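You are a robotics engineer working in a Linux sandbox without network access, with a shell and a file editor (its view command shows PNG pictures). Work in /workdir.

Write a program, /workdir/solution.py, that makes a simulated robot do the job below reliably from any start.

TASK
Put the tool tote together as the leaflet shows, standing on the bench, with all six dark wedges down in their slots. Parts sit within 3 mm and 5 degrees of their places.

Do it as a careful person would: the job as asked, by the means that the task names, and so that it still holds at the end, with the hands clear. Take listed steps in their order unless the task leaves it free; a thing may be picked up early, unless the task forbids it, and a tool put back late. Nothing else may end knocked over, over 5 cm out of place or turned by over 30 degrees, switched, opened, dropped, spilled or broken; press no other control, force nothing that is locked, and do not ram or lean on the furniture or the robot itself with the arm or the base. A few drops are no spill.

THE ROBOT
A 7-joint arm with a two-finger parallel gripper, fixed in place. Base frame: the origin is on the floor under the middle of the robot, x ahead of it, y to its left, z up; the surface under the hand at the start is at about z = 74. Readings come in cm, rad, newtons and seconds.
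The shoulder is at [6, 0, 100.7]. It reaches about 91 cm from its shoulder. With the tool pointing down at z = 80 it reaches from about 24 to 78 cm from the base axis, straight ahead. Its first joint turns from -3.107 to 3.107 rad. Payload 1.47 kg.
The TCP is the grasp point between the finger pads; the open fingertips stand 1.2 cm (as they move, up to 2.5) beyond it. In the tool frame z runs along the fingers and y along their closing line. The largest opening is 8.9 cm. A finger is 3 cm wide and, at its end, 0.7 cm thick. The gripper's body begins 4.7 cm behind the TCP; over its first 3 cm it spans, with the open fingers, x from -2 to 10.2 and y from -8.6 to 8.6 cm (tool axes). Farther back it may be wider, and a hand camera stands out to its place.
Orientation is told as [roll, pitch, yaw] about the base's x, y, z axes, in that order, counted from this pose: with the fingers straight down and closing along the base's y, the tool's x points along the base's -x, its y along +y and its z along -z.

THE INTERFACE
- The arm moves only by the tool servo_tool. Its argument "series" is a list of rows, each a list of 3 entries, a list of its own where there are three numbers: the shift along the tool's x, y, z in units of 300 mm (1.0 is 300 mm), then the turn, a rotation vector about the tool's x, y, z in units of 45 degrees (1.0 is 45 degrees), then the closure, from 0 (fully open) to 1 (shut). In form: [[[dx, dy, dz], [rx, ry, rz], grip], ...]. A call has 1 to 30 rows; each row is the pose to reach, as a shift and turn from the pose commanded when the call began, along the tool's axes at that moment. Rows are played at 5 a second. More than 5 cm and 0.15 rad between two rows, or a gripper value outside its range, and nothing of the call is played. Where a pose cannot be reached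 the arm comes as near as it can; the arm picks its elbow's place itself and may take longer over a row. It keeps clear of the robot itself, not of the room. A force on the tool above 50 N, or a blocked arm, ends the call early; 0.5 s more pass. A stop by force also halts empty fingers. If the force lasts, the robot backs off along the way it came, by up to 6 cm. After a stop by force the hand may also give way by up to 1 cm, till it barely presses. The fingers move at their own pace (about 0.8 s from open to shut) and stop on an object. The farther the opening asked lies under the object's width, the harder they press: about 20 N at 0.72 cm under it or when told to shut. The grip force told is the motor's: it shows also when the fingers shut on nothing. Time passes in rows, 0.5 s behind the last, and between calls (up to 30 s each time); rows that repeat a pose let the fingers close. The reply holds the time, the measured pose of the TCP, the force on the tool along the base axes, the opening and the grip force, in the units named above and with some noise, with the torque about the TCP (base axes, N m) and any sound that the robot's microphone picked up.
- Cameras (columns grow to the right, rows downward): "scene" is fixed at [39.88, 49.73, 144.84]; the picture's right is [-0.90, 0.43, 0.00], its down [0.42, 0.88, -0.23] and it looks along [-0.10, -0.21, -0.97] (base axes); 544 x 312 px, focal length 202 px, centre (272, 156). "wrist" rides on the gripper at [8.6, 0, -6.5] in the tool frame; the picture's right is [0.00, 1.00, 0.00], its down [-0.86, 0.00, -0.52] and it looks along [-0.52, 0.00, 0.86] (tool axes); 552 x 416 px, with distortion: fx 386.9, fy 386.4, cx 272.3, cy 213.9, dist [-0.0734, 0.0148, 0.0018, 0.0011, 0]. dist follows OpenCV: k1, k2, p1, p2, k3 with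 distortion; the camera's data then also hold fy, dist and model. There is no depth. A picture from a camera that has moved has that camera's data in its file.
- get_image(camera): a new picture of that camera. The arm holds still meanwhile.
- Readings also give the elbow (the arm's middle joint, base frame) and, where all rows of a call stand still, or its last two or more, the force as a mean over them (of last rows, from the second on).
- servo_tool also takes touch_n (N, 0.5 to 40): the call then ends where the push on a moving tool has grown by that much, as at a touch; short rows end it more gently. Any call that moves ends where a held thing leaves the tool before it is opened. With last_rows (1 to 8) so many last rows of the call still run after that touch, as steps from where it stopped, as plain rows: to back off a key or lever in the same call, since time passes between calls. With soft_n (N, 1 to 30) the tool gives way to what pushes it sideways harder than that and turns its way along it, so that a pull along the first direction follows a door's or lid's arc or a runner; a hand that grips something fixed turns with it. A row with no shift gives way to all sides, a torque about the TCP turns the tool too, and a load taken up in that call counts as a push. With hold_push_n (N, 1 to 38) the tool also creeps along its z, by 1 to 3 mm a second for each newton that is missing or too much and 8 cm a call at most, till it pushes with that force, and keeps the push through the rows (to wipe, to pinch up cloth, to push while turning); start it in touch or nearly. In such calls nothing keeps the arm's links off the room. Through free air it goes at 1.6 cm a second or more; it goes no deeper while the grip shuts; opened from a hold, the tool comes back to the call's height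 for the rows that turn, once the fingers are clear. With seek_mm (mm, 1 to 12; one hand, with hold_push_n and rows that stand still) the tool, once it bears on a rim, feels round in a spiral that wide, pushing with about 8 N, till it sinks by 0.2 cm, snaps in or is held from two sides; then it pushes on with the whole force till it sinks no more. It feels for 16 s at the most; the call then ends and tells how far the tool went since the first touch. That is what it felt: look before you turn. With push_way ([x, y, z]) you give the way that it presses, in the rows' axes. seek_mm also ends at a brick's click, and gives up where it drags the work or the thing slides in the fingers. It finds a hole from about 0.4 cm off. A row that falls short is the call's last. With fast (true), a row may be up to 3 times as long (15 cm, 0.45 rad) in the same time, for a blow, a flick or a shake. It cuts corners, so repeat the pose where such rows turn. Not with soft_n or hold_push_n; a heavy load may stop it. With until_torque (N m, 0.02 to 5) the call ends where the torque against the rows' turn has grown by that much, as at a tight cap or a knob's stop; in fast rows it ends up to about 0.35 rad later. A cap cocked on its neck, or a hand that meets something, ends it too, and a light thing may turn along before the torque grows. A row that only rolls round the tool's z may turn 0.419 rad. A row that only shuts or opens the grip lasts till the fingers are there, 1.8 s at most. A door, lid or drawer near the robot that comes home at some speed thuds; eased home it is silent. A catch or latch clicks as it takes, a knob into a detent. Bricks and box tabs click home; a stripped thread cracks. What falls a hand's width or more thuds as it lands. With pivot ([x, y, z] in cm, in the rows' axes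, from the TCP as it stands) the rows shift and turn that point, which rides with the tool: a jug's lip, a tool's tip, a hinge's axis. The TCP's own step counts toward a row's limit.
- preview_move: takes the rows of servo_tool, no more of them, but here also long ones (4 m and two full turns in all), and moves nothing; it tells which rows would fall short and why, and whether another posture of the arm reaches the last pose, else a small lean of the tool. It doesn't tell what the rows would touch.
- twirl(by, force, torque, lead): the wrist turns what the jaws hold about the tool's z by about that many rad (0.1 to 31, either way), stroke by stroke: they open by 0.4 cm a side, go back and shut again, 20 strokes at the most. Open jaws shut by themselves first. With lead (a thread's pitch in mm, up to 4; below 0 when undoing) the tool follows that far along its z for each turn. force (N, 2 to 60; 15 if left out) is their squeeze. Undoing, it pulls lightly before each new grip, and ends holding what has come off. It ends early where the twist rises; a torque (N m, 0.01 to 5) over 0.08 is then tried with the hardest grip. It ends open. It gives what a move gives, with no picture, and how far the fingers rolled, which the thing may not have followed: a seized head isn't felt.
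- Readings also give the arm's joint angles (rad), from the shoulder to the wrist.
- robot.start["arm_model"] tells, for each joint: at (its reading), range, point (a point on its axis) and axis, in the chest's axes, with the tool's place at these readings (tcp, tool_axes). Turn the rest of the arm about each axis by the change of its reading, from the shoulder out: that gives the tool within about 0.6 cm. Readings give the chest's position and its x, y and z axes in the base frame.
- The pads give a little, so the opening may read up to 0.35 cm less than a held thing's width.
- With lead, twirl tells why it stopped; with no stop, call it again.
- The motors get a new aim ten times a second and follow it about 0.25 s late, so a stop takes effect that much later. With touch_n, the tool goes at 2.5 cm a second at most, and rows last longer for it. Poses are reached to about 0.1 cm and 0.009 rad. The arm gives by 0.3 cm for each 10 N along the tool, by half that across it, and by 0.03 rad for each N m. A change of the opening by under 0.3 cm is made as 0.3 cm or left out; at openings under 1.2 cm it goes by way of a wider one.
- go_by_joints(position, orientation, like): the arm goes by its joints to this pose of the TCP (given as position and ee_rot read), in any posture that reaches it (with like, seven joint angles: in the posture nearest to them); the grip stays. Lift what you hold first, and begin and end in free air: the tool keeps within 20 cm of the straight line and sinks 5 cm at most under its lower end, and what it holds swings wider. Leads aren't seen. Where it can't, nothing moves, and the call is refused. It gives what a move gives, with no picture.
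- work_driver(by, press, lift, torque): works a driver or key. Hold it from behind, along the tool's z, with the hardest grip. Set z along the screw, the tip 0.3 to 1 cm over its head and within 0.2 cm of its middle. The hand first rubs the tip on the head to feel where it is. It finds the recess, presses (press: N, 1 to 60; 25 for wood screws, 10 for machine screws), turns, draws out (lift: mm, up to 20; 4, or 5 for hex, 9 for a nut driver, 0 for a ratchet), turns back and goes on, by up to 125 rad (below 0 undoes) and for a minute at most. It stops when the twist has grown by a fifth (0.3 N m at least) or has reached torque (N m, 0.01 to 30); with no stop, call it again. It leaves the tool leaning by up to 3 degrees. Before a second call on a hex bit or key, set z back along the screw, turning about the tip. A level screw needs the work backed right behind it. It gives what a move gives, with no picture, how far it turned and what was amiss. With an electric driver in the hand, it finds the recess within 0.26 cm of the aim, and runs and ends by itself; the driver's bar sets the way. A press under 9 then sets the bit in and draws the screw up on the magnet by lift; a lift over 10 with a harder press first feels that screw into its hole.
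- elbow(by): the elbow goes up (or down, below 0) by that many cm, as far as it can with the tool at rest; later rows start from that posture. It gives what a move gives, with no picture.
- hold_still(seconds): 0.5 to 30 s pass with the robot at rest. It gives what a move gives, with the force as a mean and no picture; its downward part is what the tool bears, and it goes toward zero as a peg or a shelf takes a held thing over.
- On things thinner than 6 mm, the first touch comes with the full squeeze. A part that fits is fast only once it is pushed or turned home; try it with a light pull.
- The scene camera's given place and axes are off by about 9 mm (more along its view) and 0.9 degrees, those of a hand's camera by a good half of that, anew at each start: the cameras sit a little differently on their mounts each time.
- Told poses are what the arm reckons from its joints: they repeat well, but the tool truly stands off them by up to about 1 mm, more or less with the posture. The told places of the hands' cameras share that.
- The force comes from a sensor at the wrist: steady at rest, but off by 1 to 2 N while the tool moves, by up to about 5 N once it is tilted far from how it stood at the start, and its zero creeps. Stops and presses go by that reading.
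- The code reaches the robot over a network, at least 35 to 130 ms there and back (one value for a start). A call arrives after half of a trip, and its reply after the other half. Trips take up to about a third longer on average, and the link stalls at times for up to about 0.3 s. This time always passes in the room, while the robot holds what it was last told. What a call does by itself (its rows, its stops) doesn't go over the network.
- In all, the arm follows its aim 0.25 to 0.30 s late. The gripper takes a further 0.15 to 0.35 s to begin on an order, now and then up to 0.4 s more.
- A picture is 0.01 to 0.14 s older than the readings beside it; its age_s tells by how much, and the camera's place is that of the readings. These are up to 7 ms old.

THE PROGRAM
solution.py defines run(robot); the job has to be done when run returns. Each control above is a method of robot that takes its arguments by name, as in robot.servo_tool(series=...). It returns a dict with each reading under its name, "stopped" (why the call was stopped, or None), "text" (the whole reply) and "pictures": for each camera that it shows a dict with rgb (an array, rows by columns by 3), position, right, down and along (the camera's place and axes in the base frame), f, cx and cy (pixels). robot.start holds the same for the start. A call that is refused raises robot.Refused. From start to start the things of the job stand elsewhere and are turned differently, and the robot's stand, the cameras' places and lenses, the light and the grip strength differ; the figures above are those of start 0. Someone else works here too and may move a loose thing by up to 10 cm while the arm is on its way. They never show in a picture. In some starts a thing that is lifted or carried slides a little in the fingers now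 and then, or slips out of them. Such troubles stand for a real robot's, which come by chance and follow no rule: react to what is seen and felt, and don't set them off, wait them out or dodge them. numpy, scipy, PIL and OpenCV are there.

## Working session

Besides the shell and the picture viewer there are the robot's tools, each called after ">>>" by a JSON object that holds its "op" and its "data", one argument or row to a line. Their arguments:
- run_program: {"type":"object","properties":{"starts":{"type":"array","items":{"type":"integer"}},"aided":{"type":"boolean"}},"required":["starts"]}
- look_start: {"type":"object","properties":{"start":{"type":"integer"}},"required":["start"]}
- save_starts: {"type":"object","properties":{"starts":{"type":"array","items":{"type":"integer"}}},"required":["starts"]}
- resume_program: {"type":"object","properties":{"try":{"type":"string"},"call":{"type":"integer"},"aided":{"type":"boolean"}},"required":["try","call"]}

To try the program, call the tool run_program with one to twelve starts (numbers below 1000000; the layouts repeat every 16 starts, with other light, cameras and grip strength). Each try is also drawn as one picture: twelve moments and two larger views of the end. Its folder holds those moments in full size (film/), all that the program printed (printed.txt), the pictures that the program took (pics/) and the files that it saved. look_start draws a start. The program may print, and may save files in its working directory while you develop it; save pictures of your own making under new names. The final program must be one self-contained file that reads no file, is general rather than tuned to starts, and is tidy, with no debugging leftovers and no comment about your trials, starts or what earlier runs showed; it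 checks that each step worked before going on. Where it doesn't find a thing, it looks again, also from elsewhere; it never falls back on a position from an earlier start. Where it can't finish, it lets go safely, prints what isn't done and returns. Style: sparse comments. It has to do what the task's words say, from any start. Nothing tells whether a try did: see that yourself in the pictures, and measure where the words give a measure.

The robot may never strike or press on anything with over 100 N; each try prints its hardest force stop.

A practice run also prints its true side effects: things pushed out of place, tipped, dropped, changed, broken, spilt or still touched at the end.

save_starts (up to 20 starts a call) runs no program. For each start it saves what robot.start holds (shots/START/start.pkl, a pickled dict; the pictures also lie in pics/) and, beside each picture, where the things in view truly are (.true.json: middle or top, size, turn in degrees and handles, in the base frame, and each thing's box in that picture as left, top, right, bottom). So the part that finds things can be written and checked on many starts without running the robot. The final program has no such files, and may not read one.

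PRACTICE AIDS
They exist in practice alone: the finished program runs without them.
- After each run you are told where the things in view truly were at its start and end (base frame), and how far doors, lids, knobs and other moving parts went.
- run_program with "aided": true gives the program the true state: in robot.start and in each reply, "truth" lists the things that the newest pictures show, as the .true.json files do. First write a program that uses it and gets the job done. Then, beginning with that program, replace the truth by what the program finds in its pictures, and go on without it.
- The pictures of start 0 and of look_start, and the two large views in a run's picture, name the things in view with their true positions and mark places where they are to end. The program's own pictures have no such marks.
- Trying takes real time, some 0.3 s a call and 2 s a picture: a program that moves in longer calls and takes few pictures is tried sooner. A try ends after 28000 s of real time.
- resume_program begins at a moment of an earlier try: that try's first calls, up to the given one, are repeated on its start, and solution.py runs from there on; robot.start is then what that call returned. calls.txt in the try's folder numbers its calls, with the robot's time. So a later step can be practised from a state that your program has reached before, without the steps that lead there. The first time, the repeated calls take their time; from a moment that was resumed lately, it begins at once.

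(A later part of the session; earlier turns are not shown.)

```bash
cd /workdir; cat src/20_vision.py
```

```text
# ---------------------------------------------------------------- vision

CAMERA = pose(Rotation.from_matrix([[0, -0.8558, -0.5172], [1, 0, 0], [0, -0.5172, 0.8558]]).as_matrix(),
              (8.63, 0, -6.41))
# Mean and spread of log(R/G), log(G/B) and log(G), counted from the bench's colour.
TONES = {
    'bench': [((0, 0, 0), (.02, .022, .2)), ((.02, .03, -.55), (.025, .035, .3))],
    'grey': [((-.035, -.12, -.2), (.04, .05, .8))],
    'paper': [((-.045, -.1, .33), (.025, .035, .15))],
    'beech': [((.14, .165, .09), (.02, .027, .16)), ((.17, .21, -.55), (.045, .06, .35))],
    'cherry': [((.28, .22, -.2), (.035, .04, .22)), ((.35, .31, -.7), (.06, .08, .45))],
    'pine': [((.02, .063, .27), (.02, .02, .14)), ((.075, .145, -.35), (.035, .05, .27)),
             ((.14, .19, -.45), (.04, .04, .2))],
    'walnut': [((.2, .06, -.87), (.03, .03, .18)), ((.22, .14, -1.2), (.06, .07, .33))],
    'deal': [((.07, .175, .2), (.025, .027, .14)), ((.16, .32, -.55), (.05, .09, .35))],
}
WIDE = (20, 16, 12, 9, 7, 5, 4, 3, 2, 2)
ON_BENCH = np.array([3, 3, 0.02, 0.0005, 0.0005, 0.5])


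def tip_reach(opening):
    return np.interp(opening, [0, 1.2, 2.7, 4.5, 6.7, 8.9], [2.45, 2.42, 2.36, 2.2, 1.8, 1.2])


def finger_blocks(opening, margin=0.0):
    y, tip, m = opening / 2, tip_reach(opening), margin
    return np.array(mirrored([box(-1.5 - m, 1.5 + m, y - m / 3, y + 0.75 + m, tip - 1.9, tip + m),
                              box(-1.5 - m, 1.5 + m, y - m / 3, y + 1.35 + m, -4.7, tip - 1.8 + m)], Y))


def sample(image, uv):
    flat = np.asarray(uv, np.float32).reshape(-1, 2)
    pad = -len(flat) % 512
    grid = np.r_[flat, np.zeros((pad, 2), np.float32)].reshape(-1, 512, 2)
    out = cv2.remap(image, grid, None, cv2.INTER_LINEAR, borderMode=cv2.BORDER_REPLICATE)
    return out.reshape(-1, *image.shape[2:])[:len(flat)].reshape(*uv.shape[:-1], *image.shape[2:])


def tone_shares(colour, burnt):
    """How well each pixel suits each tone. Where a channel is burnt out, its colour is only a lower bound."""
    like = dict.fromkeys(TONES, 0)
    for tone, modes in TONES.items():
        for mean, spread in modes:
            off = (colour - np.float32(mean)) / np.float32(spread)
            off[burnt & (off < 0)] = 0
            like[tone] += (1 + np.einsum('ijk,ijk->ij', off, off) / 4) ** -4 / np.float32(np.prod(spread) ** 0.5)
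    ground = like['bench'] + like['grey']
    rivals = 0.15 * (sum(like.values()) - ground)
    return {tone: l / (l + 0.01 + rivals + (ground - l if tone in ('bench', 'grey') else ground - 0.15 * l))
            for tone, l in like.items()}


class Camera:
    """What is learnt about a camera: how it sits on its mount and how it shows the bench."""

    def __init__(self):
        self.offset, self.bench = np.eye(4), None


class View:
    def __init__(self, picture, camera, opening=None):
        self.camera, self.opening = camera, opening
        axes = np.c_[picture['right'], picture['down'], picture['along']]
        self.told = pose(Rotation.from_matrix(axes).as_matrix(), picture['position'])
        self.tool = self.told @ inv(CAMERA)
        self.focal = np.array([picture['f'], picture.get('fy', picture['f'])])
        self.centre = np.array([picture['cx'], picture['cy']]) - 0.5
        self.dist = picture.get('dist', np.zeros(5))
        rgb = np.asarray(picture['rgb'], np.float32)
        self.size = np.array(rgb.shape[1::-1])
        self.image = cv2.GaussianBlur(rgb, (0, 0), 0.6)
        log = np.log(cv2.GaussianBlur(rgb, (0, 0), 1.0) + 4)
        self.colour = np.dstack([log[..., 0] - log[..., 1], log[..., 1] - log[..., 2], log[..., 1]])
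        self.shares = None

    @property
    def T(self):
        return self.told @ self.camera.offset

    def tone(self, name):
        if self.shares is None:
            colour = self.colour - self.camera.bench
            plain = (np.abs(colour) < [0.025, 0.03, 0.7]).all(2)
            if plain.mean() > 0.1:
                colour[..., 2] -= np.clip(np.percentile(colour[plain, 2], 60), -0.3, 0.3)
            self.shares = tone_shares(colour, self.image[..., [0, 1, 1]] > 250)
            self.shares['paper'] = cv2.morphologyEx(  # the drawings on it count as paper
                self.shares['paper'], cv2.MORPH_CLOSE, cv2.getStructuringElement(cv2.MORPH_CROSS, (91, 91)))
        return self.shares[name]

    def project(self, points):
        c = carry(inv(self.T), points)
        depth = np.maximum(c[..., 2], 1)
        x, y = c[..., 0] / depth, c[..., 1] / depth
        k1, k2, p1, p2, k3 = self.dist
        r2 = np.minimum(x * x + y * y, 2)
        gain = 1 + r2 * (k1 + r2 * (k2 + r2 * k3))
        uv = np.stack([x * gain + 2 * p1 * x * y + p2 * (r2 + 2 * x * x),
                       y * gain + p1 * (r2 + 2 * y * y) + 2 * p2 * x * y], -1) * self.focal + self.centre
        return uv, (c[..., 2] > 3) & (uv > 4).all(-1) & (uv < self.size - 5).all(-1)

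    def outline(self, blocks):
        mask = np.zeros(self.size[::-1], np.uint8)
        for block in blocks:
            if carry(inv(self.T), block)[:, 2].max() > 3:
                cv2.fillConvexPoly(mask, cv2.convexHull(self.project(block)[0].round().astype(np.int32)), 1)
        return mask

    def fingers(self):
        return [] if self.opening is None else carry(self.tool, finger_blocks(self.opening, 0.15))

    def visible(self, thing, others):
        """Indices of the edge points that this picture can show."""
        shape, T, eye = thing.shape, thing.T, self.T[:3, 3]
        index = np.nonzero(norm(carry(T, shape.edges) - eye) < shape.range)[0]
        index = index[self.project(carry(T, shape.edges[index]))[1]]
        lifted = shape.edges + 0.05 * shape.outward
        if len(index):
            index = index[~hidden(shape.normals, shape.offsets, lifted[index], carry(inv(T), eye))]
        if len(index) and self.opening is not None:
            index = index[~hidden(*planes(self.fingers()), carry(T, lifted[index]), eye)]
        ray = carry(T, shape.middle) - eye
        for other in others:
            k = np.clip((other.middle - eye) @ ray / (ray @ ray), 0, 1)
            near = norm(eye + k * ray - other.middle) < other.shape.radius + k * shape.radius + 1
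            if len(index) and near and other is not thing:
                back = inv(other.T)
                index = index[~hidden(other.shape.normals, other.shape.offsets,
                                      carry(back @ T, lifted[index]), carry(back, eye))]
        return index

    def match(self, shape, T, index, span):
        """Seeks each edge point across its edge: offset (px), weight, slope (px per cm), support, rim."""
        points, along, outward = carry(T, shape.edges[index]), *(
            v[index] @ T[:3, :3].T for v in (shape.along, shape.outward))
        rays = points - self.T[:3, 3]
        across = unit(np.cross(rays, along))
        across *= np.where((across * outward).sum(1) < 0, -1, 1)[:, None]
        rim = np.abs((unit(np.cross(across, along)) * outward).sum(1)) < shape.sharpness[index]
        uv, framed = self.project(points)
        tangent = unit(self.project(points + 0.02 * along)[0] - uv)
        normal = tangent[:, ::-1] * [1, -1]
        gain = ((self.project(points + 0.02 * across)[0] - uv) * normal).sum(1) / 0.02
        normal *= np.sign(gain)[:, None]
        steps = np.arange(-span - 2.5, span + 2.6, 0.5)
        spots = uv[:, None] + normal[:, None] * steps[:, None]
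        profile = sum(sample(self.image, spots + k * tangent[:, None]) for k in (-1.5, 0, 1.5)) / 3
        slope = norm(profile[:, 5:-3] - profile[:, 3:-5]) / np.sqrt(profile[:, 4:-4].mean(2) / 120 + 0.1)
        tone = sample(self.tone(shape.tone), spots)
        inner, outer, steps = tone[:, :-8], tone[:, 8:], steps[4:-4]
        fitting = np.where(rim[:, None], (0.15 + 0.85 * inner) * (1 - 0.6 * outer),
                           0.15 + 0.85 * np.minimum(inner, outer))
        if span > 6:  # from afar only the outline can be told from other edges
            fitting = rim[:, None] * np.clip(1.6 * inner, 0, 1) * np.clip(1 - 1.6 * outer, 0, 1)
        merit = slope / (slope + 15) * fitting * np.exp(-0.5 * (steps / (0.6 * span)) ** 2)
        merit = merit[:, 1:-1] * ((slope[:, 1:-1] > slope[:, :-2]) & (slope[:, 1:-1] >= slope[:, 2:]))
        i, j = np.arange(len(index)), merit.argmax(1) + 1
        a, b, c = slope[i, j - 1], slope[i, j], slope[i, j + 1]
        found = framed & (merit.max(1) > 0)
        offset = np.where(found, steps[j] + 0.25 * (a - c) / np.minimum(a - 2 * b + c, -1e-6), span)
        weight = found * np.clip(b / 20, 0, 1) ** 2 * np.clip(fitting[i, j] * 2.5, 0, 1)
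        support = found * np.clip((b - 3) / 7, 0, 1) * np.exp(-0.5 * (offset / 0.9) ** 2)
        support *= np.clip(0.2 + 2 * inner[i, j], 0, 1)
        shaded = outward[:, 2] < -0.4  # lower edges merge with the shadow
        weight *= np.where(shaded, 0.3, 1) / (1 + (offset / ((0.7 if span > 6 else 0.3) * span)) ** 2) ** 2
        return offset, weight, across * np.abs(gain)[:, None], support, rim & ~shaded


class Fit:
    """Draws the edges of things that move as one onto those in some pictures.

    spread holds what is known beforehand: three shifts and three turns, about the axes of the pose `about`.
    """

    def __init__(self, things, views, others, spread=ON_BENCH, about=None, spans=(6, 5, 4, 3, 2, 2), move=np.eye(4)):
        about = shift(things[0].T[:3, 3]) if about is None else about
        others = [other for other in others if other not in things]
        back, stiffness = inv(about), np.diag(np.asarray(spread, float) ** -2)
        for step, span in enumerate(spans):
            if step in (0, len(spans) - 2):
                group = [Thing(thing.shape, move @ thing.T) for thing in things]
                seen = [(view, thing, view.visible(moved, others + group))
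                        for view in views for thing, moved in zip(things, group)]
            so_far = back @ move @ about
            H, g = stiffness.copy(), -stiffness @ np.r_[so_far[:3, 3], rotvec(so_far)]
            support, rims = [np.zeros(0)], [np.zeros(0, bool)]
            for view, thing, index in seen:
                if len(index) > 3:
                    offset, weight, slope, good, rim = view.match(thing.shape, move @ thing.T, index, span)
                    slope = slope @ about[:3, :3]
                    J = np.c_[slope, np.cross(carry(back @ move @ thing.T, thing.shape.edges[index]), slope)]
                    H += J.T @ (J * weight[:, None])
                    g += J.T @ (weight * offset)
                    support.append(good)
                    rims.append(rim)
            change = np.linalg.solve(H, g)
            move = rigid(about @ shift(change[:3]) @ spin(change[3:]) @ back @ move)
        support, rims = np.concatenate(support), np.concatenate(rims)
        self.move, self.T = move, rigid(move @ things[0].T)
        self.count, self.total = rims.sum(), support.sum()
        self.score = support[rims].sum() / (self.count + 3)
        self.merit = self.total * self.score


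def bench_colour(colours):
    """The commonest warm colour among these."""
    colours = colours[(colours[:, 0] > -0.05) & (colours[:, 1] > 0.02)]
    colours = colours[::max(1, len(colours) // 1500)] / [0.015, 0.02, 0.25]
    near = norm(colours[:, None] - colours) < 1.5
    return np.float32(np.median(colours[near[near.sum(1).argmax()]], 0) * [0.015, 0.02, 0.25])


def calibrate(camera, things, views, spans):
    """Fits the camera's offset together with the things' places. Returns how far the bench's height moved."""
    rise = 0.0
    for span in spans:
        n = 7 + 3 * len(things)
        H, g = np.diag(np.r_[[4.0] * 3, [1e4] * 3, 4.0, np.ones(n - 7)]), np.zeros(n)
        for view, (k, thing) in itertools.product(views, enumerate(things)):
            index = view.visible(thing, things)
            if len(index) < 10:
                continue
            offset, weight, slope, _, _ = view.match(thing.shape, thing.T, index, span)
            points = carry(thing.T, thing.shape.edges[index])
            local = slope @ view.T[:3, :3]
            J = np.zeros((len(index), n))
            J[:, :7] = np.c_[-local, -np.cross(carry(inv(view.T), points), local), slope[:, 2]]
            J[:, 7 + 3 * k:10 + 3 * k] = np.c_[slope[:, :2], np.cross(points - thing.T[:3, 3], slope)[:, 2]]
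            H += J.T @ (J * weight[:, None])
            g += J.T @ (weight * offset)
        change = np.linalg.solve(H, g)
        camera.offset = camera.offset @ shift(change[:3]) @ spin(change[3:6])
        for thing, (x, y, turn) in zip(things, change[7:].reshape(-1, 3)):
            thing.T = shift(x, y, change[6]) @ spin_about(thing.T[:3, 3], turn * Z) @ thing.T
        rise += change[6]
    return rise


def floor_grid(low, high, cell):
    return np.stack(np.meshgrid(*(np.arange(a, b, cell) for a, b in zip(low, high))), -1)


def at_height(grid, z):
    return np.concatenate([grid, np.full((*grid.shape[:-1], 1), z)], -1)


def same_both_ways(shape, T):
    return any(abs(rotvec(T @ twin @ inv(T))[2]) > 3 for twin in shape.twins)


def template_peaks(shape, rest, evidence, grid, allowed, count):
    """Allowed places on the grid where slices of the resting shape agree with evidence(height)."""
    cell = grid[0, 1, 0] - grid[0, 0, 0]
    hull = carry(rest, shape.hull)
    top, reach = hull[:, 2].max(), norm(hull[:, :2]).max()
    half = int((reach + 1.5) / cell) + 1
    patch = floor_grid([-half * cell] * 2, [(half + 0.5) * cell] * 2, cell / 2)[:4 * half + 1, :4 * half + 1]
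    layers = []
    for z in [top - 0.1, 0.55 * top, 0.2 * top][:3 if top > 2 else 1]:
        solid = shape.inside(carry(inv(rest), at_height(patch, z))).astype(np.float32)
        ring = cv2.dilate(solid, np.ones((2 * int(2 / cell) + 1,) * 2)) - cv2.dilate(solid, np.ones((3, 3)))
        kernel = solid / solid.sum() - (0.3 if layers else 0.7) * ring / ring.sum()
        layers.append((kernel * (0.5 if layers else 1), evidence(z)))
    halves = same_both_ways(shape, rest) or top > 5
    turns = np.arange(0, np.pi if halves else 2 * np.pi, min(0.26, 1.0 / reach))
    best, best_turn = np.full(grid.shape[:2], -9, np.float32), np.zeros(grid.shape[:2])
    for turn in turns:
        warp = cv2.getRotationMatrix2D((2 * half, 2 * half), -np.degrees(turn), 1)
        score = 0
        for kernel, layer in layers:
            turned = cv2.blur(cv2.warpAffine(kernel, warp, kernel.shape), (3, 3))[::2, ::2] * 4
            score = score + cv2.filter2D(layer, -1, turned, borderType=cv2.BORDER_CONSTANT)
        best_turn[score > best] = turn
        best = np.maximum(best, score)
    best *= allowed * 2 / (len(layers) + 1)
    peaks = []
    for _ in range(count):
        cell_index = np.unravel_index(best.argmax(), best.shape)
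        peaks.append((best[cell_index], shift(*grid[cell_index], 0) @ spin(best_turn[cell_index] * Z) @ rest))
        best[norm(grid - grid[cell_index]) < max(1.5, 0.4 * reach)] = -9
    return peaks


def evidence_for(shape, views, others, grid, level):
    """How far the pictures agree that the shape's colour is at some height over the grid."""
    maps = []
    for view in views:
        free = 1 - view.outline(view.fingers()).astype(np.float32)
        for other in others:
            covered = cv2.dilate(view.outline(carry(other.T, other.shape.blocks)), np.ones((5, 5)))
            free *= 1 - covered * (1 if other.shape is LEAFLET else np.minimum(1, 3 * view.tone(other.shape.tone)))
        maps.append(np.dstack([free * view.tone(shape.tone), free]))

    def evidence(z):
        total = np.zeros((*grid.shape[:2], 2))
        for view, both in zip(views, maps):
            uv, framed = view.project(at_height(grid, level + z))
            total = total + sample(both, uv) * framed[..., None]
        return (total[..., 0] / (total[..., 1] + 0.4)).astype(np.float32)

    return evidence


def turned_round(shape, T):
    return spin_about(carry(T, shape.middle), np.pi * Z) @ T


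def best_facing(shape, fit, views, others):
    """Some things look much the same both ways round: takes the way that shows more of their edges."""
    if same_both_ways(shape, fit.T):
        return fit
    spans = (3, 2, 2) if fit.score > 0.7 else WIDE
    other_way = Fit([Thing(shape, turned_round(shape, fit.T))], views, others, spans=spans)
    return max(fit, other_way, key=lambda f: f.total)


def overlap(shape, T, other):
    return other.shape.inside(carry(inv(other.T) @ T, shape.skin)).mean()


def tumbled_poses(shape, views, others, spot, radius, count=5):
    """Poses at any height and any way up in which the shape fills a space that has its colour in the pictures."""
    cell, reach, dice = 0.25 if shape is WEDGE else 0.4, radius + shape.radius, np.random.default_rng(0)
    grid = floor_grid(spot[:2] - reach, spot[:2] + reach, cell)
    evidence = evidence_for(shape, views, others, grid, spot[2])
    space = np.pad(np.array([evidence((k + 0.5) * cell).T for k in range(int(22 / cell))]).transpose(1, 2, 0) ** 3, 1)
    origin = np.r_[grid[0, 0] - cell, spot[2] - cell / 2]
    cells = np.argwhere(space > 0.1)
    for other in others:
        near = cells[norm(origin + cells * cell - other.middle) < other.shape.radius]
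        space[tuple(near[other.shape.inside(carry(inv(other.T), origin + near * cell))].T)] = 0
    cells = np.argwhere(space >= 0.5 * space.max())
    points = 0.95 * (dice.permutation(shape.skin)[:60] - shape.middle)

    def filled(middles, turns):
        index = ((middles[:, None] + points @ turns.transpose(0, 2, 1) - origin) / cell).round().astype(int)
        return space[tuple(np.clip(index, 0, np.array(space.shape) - 1).T)].mean(0)

    middles, turns = origin + dice.choice(cells, 20000) * cell, Rotation.random(20000, dice).as_matrix()
    scores = filled(middles, turns)
    for step in np.geomspace(1.2, 0.1, 80):
        keep = np.argsort(-scores)[:400]
        middles, turns, scores = middles[keep], turns[keep], scores[keep]
        sways = dice.normal(0, step, (400, 3)) / np.maximum(1, norm(np.cross(points[:, None], np.eye(3))).max(0))
        moved = middles + dice.normal(0, step / 2, (400, 3)), turns @ Rotation.from_rotvec(sways).as_matrix()
        better = filled(*moved) > scores
        middles[better], turns[better] = moved[0][better], moved[1][better]
        scores = filled(middles, turns)
    found = []
    for k in np.argsort(-scores):
        T = pose(turns[k], middles[k]) @ shift(-shape.middle)
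        if len(found) < count and all(norm(carry(T @ twin, shape.hull) - carry(other, shape.hull)).max() > 1
                                      for other in found for twin in shape.twins):
            found.append(T)
    return found


def search(shape, views, others, spot, radius, rests):
    """Fits of the shape where it may rest within radius of a spot and at its height, best first."""
    reach = radius + shape.radius + 2
    grid = floor_grid(spot[:2] - reach, spot[:2] + reach, 0.3 if shape is WEDGE else 0.4)
    evidence = functools.lru_cache(None)(evidence_for(shape, views, others, grid, spot[2]))
    allowed, fits = norm(grid - spot[:2]) < radius, []
    count = 12 if len(rests) == 1 else 3
    peaks = [peak for rest in rests for peak in template_peaks(shape, rest, evidence, grid, allowed, count)]
    for merit, T in sorted(peaks, key=lambda peak: -peak[0]):
        if merit > 0.12:
            fit = best_facing(shape, Fit([Thing(shape, shift(spot[2] * Z) @ T)], views, others, spans=WIDE), views, others)
            if fit.count > 20 and all(overlap(shape, fit.T, other) < 0.1 for other in others):
                fits.append(fit)
                if fit.score > 0.8 and len(rests) == 1:
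                    break
    return sorted(fits, key=lambda f: -f.score)


def leaflet_pose(views, frame):
    """The leaflet's pose behind the frame, where its face covers the paper in the pictures best, or None."""
    x, up = np.array(list(itertools.product((0, 3, 8, 14, 18, 20.3, 21.7, 24), (-3, -0.7, 0.7, 3, 7, 12, 18)))).T
    points = np.concatenate(mirrored([np.c_[x, -9.75 + 0.5 * up, np.maximum(0, 0.866 * up)]], X))
    inside = np.tile((x < 21) & (up > 0), 2)
    T, size = frame @ shift(28, 0, 0) @ spin(-QUARTER * Z), np.array([24, 14, 0.5])
    for counts in (25, 17, 11), (7, 7, 7), (7, 7, 7):
        steps = itertools.product(*(np.linspace(-most, most, n) for most, n in zip(size, counts)))
        poses = np.array([T @ shift(u, v, 0) @ spin(turn * Z) for u, v, turn in steps])
        paper = seen = 0
        for view in views:
            uv, framed = view.project(points @ poses[:, :3, :3].transpose(0, 2, 1) + poses[:, None, :3, 3])
            framed = framed * (1 - sample(view.outline(view.fingers()), uv))
            paper, seen = paper + framed * sample(view.tone('paper'), uv), seen + framed
        share = (paper + 0.1) / (seen + 0.3)
        scores = share[:, inside].mean(1) - share[:, ~inside].mean(1)
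        T, size = poses[scores.argmax()], 3 * size / (np.array(counts) - 1)
    return Fit([Thing(LEAFLET, T)], views, [], spans=WIDE).T if scores.max() > 0.35 else None
```

```bash
cd /workdir; cat src/30_arm.py src/40_bench.py
```

```text
# ---------------------------------------------------------------- arm

DOWN = pose(np.diag([-1.0, 1.0, -1.0]))
FULL = 8.88
LOWEST, HIGHEST = np.array([[-1.5, -1.3, -1, 0.5, -1.7, 0.2, -2.65], [2.0, 1.5, 1, 3.08, 1.7, 2.7, 2.65]])


class Trouble(Exception):
    """A step went otherwise than planned."""


class Arm:
    def __init__(self, robot):
        self.robot, self.reply, self.camera = robot, robot.start, Camera()
        model = robot.start['arm_model']
        chest = pose(np.transpose(robot.start['chest axes']), robot.start['chest position'])
        self.zero, self.pivots = np.array(model['at']), carry(chest, model['point'])
        self.axes = unit(np.array(model['axis']) @ chest[:3, :3].T)
        self.twists = [pose(np.cross(np.eye(3), axis), np.cross(pivot, axis)) * np.c_[[1, 1, 1, 0]]
                       for pivot, axis in zip(self.pivots, self.axes)]
        self.home = chest @ pose(np.transpose(model['tool_axes']), model['tcp'])
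        self.shoulder = self.pivots[1]
        self.T, self.asked = self.measured, FULL

    @property
    def measured(self):
        return pose(Rotation.from_euler('xyz', self.reply['ee_rot']).as_matrix(), self.reply['position']) @ DOWN

    @property
    def opening(self):
        return self.reply['opening']

    @property
    def joints(self):
        return np.array(self.reply['joint angles'])

    def forward(self, q):
        """Tool poses, and the joints' pivots and axes, for rows of joint angles."""
        T, pivots, axes = np.tile(np.eye(4), (len(q), 1, 1)), [], []
        for pivot, axis, K, angle in zip(self.pivots, self.axes, self.twists, (q - self.zero).T[..., None, None]):
            pivots.append(T[:, :3, :3] @ pivot + T[:, :3, 3])
            axes.append(T[:, :3, :3] @ axis)
            T = T @ (np.eye(4) + np.sin(angle) * K + (1 - np.cos(angle)) * (K @ K))
        return T @ self.home, np.stack(pivots, 1), np.stack(axes, 1)

    def solve(self, goals):
        """Joint angles with the elbow up for a stack of tool poses, and which of these are within reach."""
        goals = np.reshape(goals, (-1, 4, 4))
        azimuth = heading((goals[:, :3, 3] - 25 * goals[:, :3, 2] - self.shoulder).T)
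        q = np.tile([0, 0.3, 0, 1.5, 0, 1.3, 0], (len(goals), 1))
        q[:, 0], q[:, 6] = azimuth, wrap(azimuth - heading(goals[:, :3, 0].T))
        used = [0, 1, 3, 4, 5, 6]
        for _ in range(12):
            T, pivots, axes = self.forward(q)
            error = np.c_[goals[:, :3, 3] - T[:, :3, 3], 15 * np.cross(T[:, :3, :3], goals[:, :3, :3], axis=1).sum(2)]
            reached = norm(error) < 0.03
            if reached.all():
                break
            J = np.dstack([np.cross(axes, T[:, None, :3, 3] - pivots), 30 * axes])[:, used]
            change = np.linalg.solve(J @ J.transpose(0, 2, 1) + 0.5 * np.eye(6), J @ error[..., None])[..., 0]
            q[:, used] += change / np.maximum(1, np.abs(change).max(1) / 0.6)[:, None]
            q = np.clip(q, LOWEST, HIGHEST)
        return q, reached & (norm((pivots[:, 5] - self.shoulder)[:, :2]) > 15)

    def links(self, q):
        """Points in the forearm and the wrist for rows of joint angles."""
        pivots = self.forward(q)[1]
        return np.stack([pivots[:, 3], (pivots[:, 3] + pivots[:, 5]) / 2, pivots[:, 5], pivots[:, 6]], 1)

    def swing(self, A, B):
        """How far the hand has to turn between two poses, as its camera cannot pass on the robot's side."""
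        bearings = heading((np.array([A, B])[:, :3, 3] - self.shoulder).T)
        return abs(np.subtract(*(bearings - wrap(bearings - heading(np.c_[A[:, 0], B[:, 0]])))))

    def between(self, qa, qb):
        ends = self.forward(np.array([qa, qb]))[0]
        sweep = np.abs(qb - qa)
        n = int(max(norm(ends[0, :3, 3] - ends[1, :3, 3]) / 1.8, (sweep[0] + sweep[4:].sum()) / 0.1)) + 2
        return list(self.forward(np.linspace(qa, qb, n))[0])

    def follow(self, poses, opening=None, **options):
        """Plays the poses as rows. Tells whether the last was reached with no stop."""
        if opening is not None:
            self.asked = opening
        for first in range(0, len(poses), 25):
            part = poses[first:first + 25]
            rows = [[(D[:3, 3] / 30).tolist(), (rotvec(D) / (np.pi / 4)).tolist(), 1 - self.asked / FULL]
                    for D in inv(self.T) @ np.array(part)]
            self.reply = self.robot.servo_tool(series=rows, **options)
            self.T = part[-1]
            if self.reply['stopped'] or 'out of reach' in self.reply['text']:
                self.T = self.measured
                return False
        return True

    def move(self, goal, step=1.0, **options):
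        return self.follow(line(self.T, goal, step, min(0.1, step / 12)), **options)

    def set_opening(self, opening):
        self.follow([self.T] * 3, opening)

    @property
    def felt(self):
        return np.array(self.reply.get('mean force', self.reply['ft_force']))

    def force(self):
        self.follow([self.T] * 3)
        return self.felt

    def by_joints(self, goal):
        self.reply = self.robot.go_by_joints(
            position=goal[:3, 3].tolist(), like=self.solve(goal)[0][0].tolist(),
            orientation=Rotation.from_matrix((goal @ DOWN)[:3, :3]).as_euler('xyz').tolist())
        self.T = self.measured

    def picture(self):
        return View(self.robot.get_image(camera='wrist')['pictures']['wrist'], self.camera, self.opening)


@functools.lru_cache(None)
def hand_solids(opening):
    knuckle, half = tip_reach(opening) - 5.9, max(5, opening / 2 + 4.15)
    return Solid(finger_blocks(opening)), Solid([
        box(-2, 2, -half, half, -9, knuckle), box(-3.8, 3.8, -5.2, 5.2, -15, -7.7), box(-5, 5, -5, 5, -31, -15),
        box(6.8, 10.4, -2, 2, -8.8, -4.5), box(2, 8, -1, 1, -15, -7)])


def hand(opening):
    return hand_solids(round(float(opening), 1))


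@functools.lru_cache(None)
def hand_skin(opening):
    fingers, body = hand(opening)
    return np.r_[skin_of(fingers.blocks, 1.3), skin_of(body.blocks, 2.4)]


def hand_gap(shape, T, opening, most):
    """How far the hand is from a shape at T in the tool's frame; its body keeps some more room."""
    fingers, body = hand(opening)
    return min(fingers.gap(shape, T, most), body.gap(shape, T, most + 0.4) - 0.4)


# For each shape: the axis that the jaws close along, the width there, spots for the pads to cover,
# and whether a corner of the pads may have to do, as on things that lie flat.
PADS = {
    BOTTOM: [(Y, 2.6, [(x, y, 3.3) for x in (12.5, -12.5) for y in (2.6, -2.6)], False)],
    END: [(X, 1.4, [(0, 0, 14.6), (0, 5, 7), (0, -5, 7)], False), (Z, 1.2, [(1.35, 0, 0.6), (-1.35, 0, 0.6)], True)],
    SIDE: [(Y, 1.2, [(x, 0, z) for x in (0, -1.3, 1.3, -6, 6, -8.8, 8.8) for z in (1.5, 3.9)], False),
           (Z, 5.4, [(x, 0, 2.7) for x in (0, -6, 6)], True)],
    DIVIDER: [(Y, 1.2, [(x, 0, z) for x in (0, -3.8, 3.8) for z in (1.4, 2.6)], False),
              (Z, 4, [(x, 0, 2) for x in (0, -3.8, 3.8)], True)],
    HANDLE: [(Y, 2.4, [(x, 0, 0.8) for x in np.linspace(-12, 12, 17)], False),
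             (Y, 2.4, [(0, 0, 0.8)], True), (Z, 1.6, [(x, 0, 0.8) for x in (0, -6, 6)], False)],
    WEDGE: [(Y, 2.4, [(0, 0, 3.2)], True), (X, 1.2, [(0, 0, 3.2)], True)],
}
FULL_BITES = [(0, bite) for bite in (1.4, 0.9, 0.55, 0.3, 0.1)]
CORNER_BITES = list(itertools.product((0, -0.6, 0.6, -0.9, 0.9, -1.2, 1.2), (1.2, 0.8, 0.4, 0.25, 0.1, -0.05, -0.2)))


class Grasps:
    """The ways to hold a shape: tool poses in its frame, with their widths and the pads' area on it.

    Those of a family differ only in how much of the pads they use.
    """

    def __init__(self, shape):
        pad = at_height(floor_grid((-1.35, -1.1), (1.4, 2.3), 0.18), 0)[..., [0, 2, 1]].reshape(-1, 3)
        turns, found, families = np.linspace(0, 2 * np.pi, 48 if shape is WEDGE else 24, endpoint=False), [], {}
        for (axis, width, spots, corner), sign, turn in itertools.product(PADS[shape], (1, -1), turns):
            ahead = carry(spin(turn * axis), np.roll(axis, 1))
            R = np.c_[np.cross(sign * axis, ahead), sign * axis, ahead]
            for spot, (aside, bite) in itertools.product(spots, CORNER_BITES if corner else FULL_BITES):
                G = pose(R, spot) @ shift(aside, 0, bite - 2.35)
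                area = 0.18 ** 2 * min(shape.inside(carry(G, pad + y * (width / 2 - 0.1) * Y)).sum() for y in (1, -1))
                if (area > (0.5 if corner else 1.2) and hand(width)[1].gap(shape, inv(G), 0.4) >= 0.4
                        and hand(width + 0.4)[0].gap(shape, inv(G), 0.1) >= 0.1):
                    found.append((G, width, area, families.setdefault((width, sign, turn, spot), len(families))))
        self.G, self.width, self.area, self.family = map(np.array, zip(*found))


grasps_of = functools.lru_cache(None)(Grasps)

# ---------------------------------------------------------------- the bench

class Chart:
    """A figure for each spot of the ground round the robot."""
    CELL, LOW = 0.5, -130
    SPOTS = floor_grid((LOW, LOW), (-LOW, -LOW), CELL)

    def __init__(self, values):
        self.values = values

    @classmethod
    def cells(cls, points):
        return np.clip(((points[..., :2] - cls.LOW) / cls.CELL + 0.5).astype(int), 0, len(cls.SPOTS) - 1)

    @classmethod
    def covered(cls, outlines):
        image = np.zeros(cls.SPOTS.shape[:2], np.uint8)
        for points in outlines:
            cv2.fillConvexPoly(image, cv2.convexHull(cls.cells(points).astype(np.int32)), 1)
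        return image

    @classmethod
    def distances(cls, covered):
        return cls(cv2.distanceTransform(1 - covered, cv2.DIST_L2, 5) * cls.CELL)

    def __call__(self, points):
        cells = self.cells(points)
        return self.values[cells[..., 1], cells[..., 0]]


def cheapest_way(rates, places, first, last):
    """The cheapest chain of neighbouring cells in a grid, given each cell's place and its cost per cm."""
    cells, edges = np.arange(rates.size).reshape(rates.shape), []
    rates, places = rates.ravel(), places.reshape(rates.size, -1)
    for step in list(itertools.product((-1, 0, 1), repeat=3))[:13]:
        a, b = (cells[tuple(slice(max(0, k), n + min(0, k)) for k, n in zip(sign * np.array(step), cells.shape))].ravel()
                for sign in (1, -1))
        off = places[a] - places[b]
        costs = (norm(off[:, :-1]) + np.abs(off[:, -1]) + 0.01) * (rates[a] + rates[b])
        edges.append(np.c_[costs, a, b][costs < np.inf])
    costs, a, b = np.concatenate(edges).T
    graph = coo_matrix((costs, (a.astype(int), b.astype(int))), (rates.size,) * 2)
    towards, chain = csgraph.dijkstra(graph, False, cells[last], True)[1], [cells[first]]
    while towards[chain[-1]] >= 0:
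        chain.append(towards[chain[-1]])
    return [np.unravel_index(cell, cells.shape) for cell in chain] if chain[-1] == cells[last] else None


class Bench:
    """Knows what stands where, and how to get about and look without touching it."""

    def __init__(self, robot):
        self.arm = Arm(robot)
        self.things, self.level, self.floor = [], 74.0, 0.0
        self.bottom = self.outline = self.square = self.ahead = self.visited = self.fence = None
        self.held = self.hold = self.first_hold = self.width = None

    def of(self, shape):
        return [thing for thing in self.things if thing.shape is shape]

    def set_outline(self, points, ahead):
        """The bench reaches at least as far as these points; the key stand lies along its edge."""
        self.square = spin(heading(self.of(STAND)[0].T[:, 0]) * Z) if self.of(STAND) else np.eye(4)
        local = carry(inv(self.square), points)
        rectangle = carry(self.square, box(*np.c_[local.min(0), local.max(0)].ravel()))
        self.outline, self.ahead, self.visited = rectangle if self.of(STAND) else points, ahead[:2], self.arm.shoulder[None, :2]
        self.widen_fence(points)

    def widen_fence(self, points):
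        """The hand keeps off the rack on the right and the wall behind, by staying near where things have stood."""
        left, rays = self.ahead[::-1] * [-1, 1], unit(points - self.arm.shoulder)[:, :2]
        k = np.arctan2(rays @ left, rays @ self.ahead).argmin()
        self.visited = np.r_[self.visited, points[:, :2], points[:, :2] + 20 * left, [points[k, :2] + 18 * rays[k]]]
        self.fence = ConvexHull(self.visited).equations

    def beyond_fence(self, points):
        return (points[..., :2] @ self.fence[:, :2].T + self.fence[:, 2]).max(-1)

    def room(self, T, opening, most=2.0, floor=0.0):
        """The least gap round the hand at T and what it holds."""
        points = carry(T, np.concatenate([solid.hull for solid in hand(opening)]))
        least = min(points[:, 2].min() - self.level - floor, 11.5 - self.beyond_fence(points).max(), most)
        if self.held:
            least = min(least, carry(T @ self.hold, self.held.shape.hull)[:, 2].min() - self.level + 0.6)
        for thing in self.things:
            if thing is not self.held:
                there = inv(T) @ thing.T
                least = min(least, hand_gap(thing.shape, there, opening, most))
                if self.held:
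                    least = min(least, self.held.shape.gap(thing.shape, inv(self.hold) @ there, most))
        return least

    def relief(self, things, margin):
        """How high a point has to be to clear these things by a margin; beyond the fence no height will do."""
        heights = np.zeros(Chart.SPOTS.shape[:2], np.float32)
        for skin in (thing.skin for thing in things):
            np.maximum.at(heights, tuple(Chart.cells(skin).T[::-1]), skin[:, 2] + margin)
        size = 2 * round(margin / Chart.CELL) + 1
        heights = cv2.dilate(heights, cv2.getStructuringElement(cv2.MORPH_ELLIPSE, (size, size)))
        return Chart(np.where(Chart.distances(Chart.covered([self.visited])).values < 10, heights, 999))

    def low_way(self, goal, opening):
        """Poses that carry what is held low over the bare bench and round other things, or None.

        The way is sought over the tool's turn, and its distance and bearing from the robot.
        """
        arm, others = self.arm, [thing for thing in self.things if thing is not self.held]
        centre, ends = arm.shoulder * [1, 1, 0], np.array([arm.T, goal])
        stages = arm.forward(np.linspace(*arm.solve(ends)[0], 120))[0]
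        stages[[0, -1]] = ends
        stages = np.array([pose((spin(-heading(T[:3, 3] - centre) * Z) @ T)[:3, :3]) for T in stages])
        turned = np.cumsum([0] + [norm(rotvec(inv(A) @ B)) + 1e-6 for A, B in zip(stages, stages[1:])])
        picked = np.searchsorted(turned, np.linspace(0, turned[-1], int(turned[-1] / 0.17) + 2))
        end_radii, end_bearings = norm((ends[:, :3, 3] - centre)[:, :2]), heading((ends[:, :3, 3] - centre).T)
        radii, levels = np.union1d(np.arange(22, 80, 2), end_radii), self.level + np.arange(3, 46, 3.0)
        bearings = np.union1d(np.arange(end_bearings.min() - 0.4, end_bearings.max() + 0.4, 0.04), end_bearings)
        turns = np.array([spin(bearing * Z) for bearing in bearings])
        spots = centre + radii[:, None, None] * turns[:, :3, 0]
        wide, tight = self.relief(others, 2.5), self.relief(others, 1.0)
        nearness = 1 - Chart.distances(Chart.covered(thing.corners for thing in others)).values / 6
        beyond = Chart.distances(Chart.covered([self.outline])).values / 4
        harm = Chart(4 * nearness.clip(0) + 10 * beyond.clip(None, 1))
        rates, places = [], []
        for stage, angle in zip(stages[picked], turned[picked]):
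            thing = underside(carry(stage @ self.hold, self.held.shape.skin), 1.5)
            points = np.r_[thing, underside(carry(stage, hand_skin(round(opening, 1))), 1.5)]
            points, sag = spots[:, :, None] + points @ turns[:, :3, :3].transpose(0, 2, 1), -thing[:, 2].min()
            at_end = np.any([(norm((spots - T[:3, 3])[..., :2]) < 5) & (abs(angle - own) < 0.1)
                             for T, own in zip(ends, turned[[0, -1]])], 0)
            z = np.where(at_end, *((relief(points) - points[..., 2]).max(2) for relief in (tight, wide)))
            z = z.clip(self.level + 2 - points[0, 0, :, 2].min())
            reached = arm.solve([shift(centre + r * X + level * Z) @ stage for r in radii for level in levels])[1]
            options = np.where(reached.reshape(len(radii), 1, -1) & (levels > z[..., None] - 1.5), levels, np.inf).min(2)
            z = np.where(options < z + 1.5, z, options)
            drop = z - sag - self.level
            rates.append(1 + 0.3 * drop + (0.01 + harm(points[:, :, :len(thing)]).max(2)) * (1 + drop / 10))
            places.append(np.dstack([np.full(z.shape, 11 * angle), spots[..., :2], z.clip(None, 999)]))
        places = np.array(places)
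        chain = cheapest_way(np.array(rates), places, *(
            (s, np.searchsorted(radii, r), np.searchsorted(bearings, b)) for s, r, b in zip((0, -1), end_radii, end_bearings)))
        if chain is None:
            return None
        stops, way = [shift(places[cell][1:]) @ turns[cell[2]] @ stages[picked[cell[0]]] for cell in chain], [arm.T]
        for A, B in zip([arm.T] + stops, stops + [goal]):
            top = max(A[2, 3], B[2, 3])
            for T in shift((top - A[2, 3]) * Z) @ A, shift((top - B[2, 3]) * Z) @ B, B:
                way += line(way[-1], T, 0.25, 0.02) if np.abs(T - way[-1]).max() > 0.01 else []
        way = way[::5] + [goal]
        way[1:-1] = [blend(B, blend(A, C, 0.5), 0.5) for A, B, C in zip(way, way[1:], way[2:])]
        return way[1:]

    def raised(self, T, z, opening, tight):
        """A pose about over T at this height with a clear way between the two, and its joint angles."""
        inward, rise = unit((self.arm.shoulder - T[:3, 3]) * [1, 1, 0]), max(0, z - T[2, 3])
        back = -T[:3, 2] * [1, 1, 0] * min(rise, 8) / max(0.5, -T[2, 2])
        for lean in 0, back, 5 * np.cross(Z, inward), 5 * np.cross(inward, Z):
            options = np.array([shift(k * inward + lean + rise * Z) @ T for k in (0, 1, 2, 4, 7, 11, 16, -5, -10)])
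            q, reached = self.arm.solve(options)
            top = options[reached.argmax()]
            if reached.any() and all(self.room(P, opening, 0.7) > tight for P in line(T, top, 1.5)):
                return top, q[reached.argmax()]

    def route(self, goal, opening):
        """The lowest clear way, in two parts: up and across by the joints, then down."""
        here = self.arm.T
        tight = np.clip(min(self.room(here, opening), self.room(goal, opening)), -0.1, 0.7) - 0.15
        D = inv(here) @ goal
        if norm(D[:3, 3]) < 5 and norm(rotvec(D)) < 0.3:
            if all(self.room(T, opening, 0.7) > tight for T in line(here, goal)):
                return [], line(here, goal)
        way = self.held and self.low_way(goal, opening)
        if way and self.arm.solve(way)[1].all() and all(self.room(T, opening, 0.7) > tight for T in way):
            down = 1 + sum(1 for _ in itertools.takewhile(lambda T: norm((T - goal)[:2, 3]) < 0.3, way[-2::-1]))
            return way[:-down], way[-down:]
        for start in self.ways_out(opening, tight):
            for z in min(here[2, 3], goal[2, 3]) + np.array([0, 1.5, 3, 5, 7, 10, 13, 16, 20, 24, 29, 35]):
                tops = self.raised(start, z, opening, tight), self.raised(goal, z, opening, tight)
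                if None in tops:
                    continue
                (A, qa), (B, qb) = tops
                across = self.arm.between(qa, qb)[1:-1] + [B]
                if all(self.room(T, opening, 1.3, self.floor) > 1.2 for T in across[::-1]):
                    out = [] if start is here else line(here, start, 0.5)
                    return out + line(start, A, 1.5) + [A] + across + [B], line(B, goal, 1.5)
        raise Trouble('no clear way')

    def ways_out(self, opening, tight):
        """Where the hand may begin to rise: where it is, or after a small step out from under something."""
        here = self.arm.T
        yield here
        steps = [size * np.r_[np.cos(turn), np.sin(turn), 0.1] for size in (1.5, 4, 8) for turn in np.arange(8) * np.pi / 4]
        starts = (shift(step) @ here for step in [-4 * here[:3, 2], *steps])
        yield from itertools.islice((
            start for start in starts if self.arm.solve(start)[1][0]
            and all(self.room(T, opening, 0.7) > tight for T in line(here, start, 0.5))
            and self.raised(start, self.level + 24, opening, tight)), 2)

    def go(self, poses, opening=None, **options):
        """Follows the poses, minding that what is held stays in the fingers."""
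        done = self.arm.follow(poses, opening, **options)
        if self.held:
            self.held.T = self.arm.T @ self.hold
            if not done:
                self.arm.force()
            if self.arm.opening < self.width - 0.55:
                thing, self.held = self.held, None
                thing.T = self.arm.measured @ self.hold
                thing.T, thing.lost = shift((self.level - thing.corners[:, 2].min()) * Z) @ thing.T, True
                self.arm.move(shift(3 * Z) @ self.arm.T, touch_n=8)
                raise Trouble(f'the {thing.shape.name} slipped out')
        return done

    def travel(self, goal, opening=None):
        arm = self.arm
        if not self.held and abs(arm.joints[2]) > 0.35 and self.room(arm.T, arm.opening, 4) > 3.5:
            arm.by_joints(arm.T)
        across, down = self.route(goal, max(arm.opening, opening or 0))
        if self.floor:
            across, down = across + down, []
        if not self.go(across, opening) or not self.go(down, opening, touch_n=12):
            self.go(line(arm.T, shift(2 * Z) @ arm.T))
            raise Trouble('stopped on the way')
        if norm(arm.measured[:3, 3] - goal[:3, 3]) > 0.2:
            arm.T = arm.measured

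    def viewpoint(self, target, distance, azimuth, slant=0.55):
        """A free tool pose from which the camera looks at the target, about as asked."""
        asked = np.array(list(itertools.product(np.arange(-7, 9) * np.pi / 8, (0.1, 0.32, 0.55, 0.8), (1, 1.2, 1.5))))
        asked = asked[np.argsort(np.abs(asked[:, 0]) + 2 * np.abs(asked[:, 1] - slant) + 2 * asked[:, 2])]
        poses = np.array([shift(target) @ spin((azimuth + turn) * Z) @ DOWN @ spin((tilt - 0.544) * -Y)
                          @ pose(CAMERA[:3, :3]) @ shift(0, 0, -distance * far) @ inv(CAMERA)
                          for turn, tilt, far in asked])
        for T in poses[self.arm.solve(poses)[1]]:
            eye = (T @ CAMERA)[:3, 3]
            spots = target + np.outer(np.linspace(0.2, 1, 40), eye - target)
            if self.room(T, FULL, 2, self.floor) > 1.5 and all(
                    t.lost or t is self.held or t.shape.distance(carry(inv(t.T), spots)).min() > 0.3
                    for t in self.things):
                return T

    def view(self, target, distance, azimuth, slant=0.55):
        T = self.viewpoint(np.asarray(target, float), distance, azimuth, slant)
        if T is None:
            return []
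        self.travel(T, FULL)
        return [self.arm.picture()]
```

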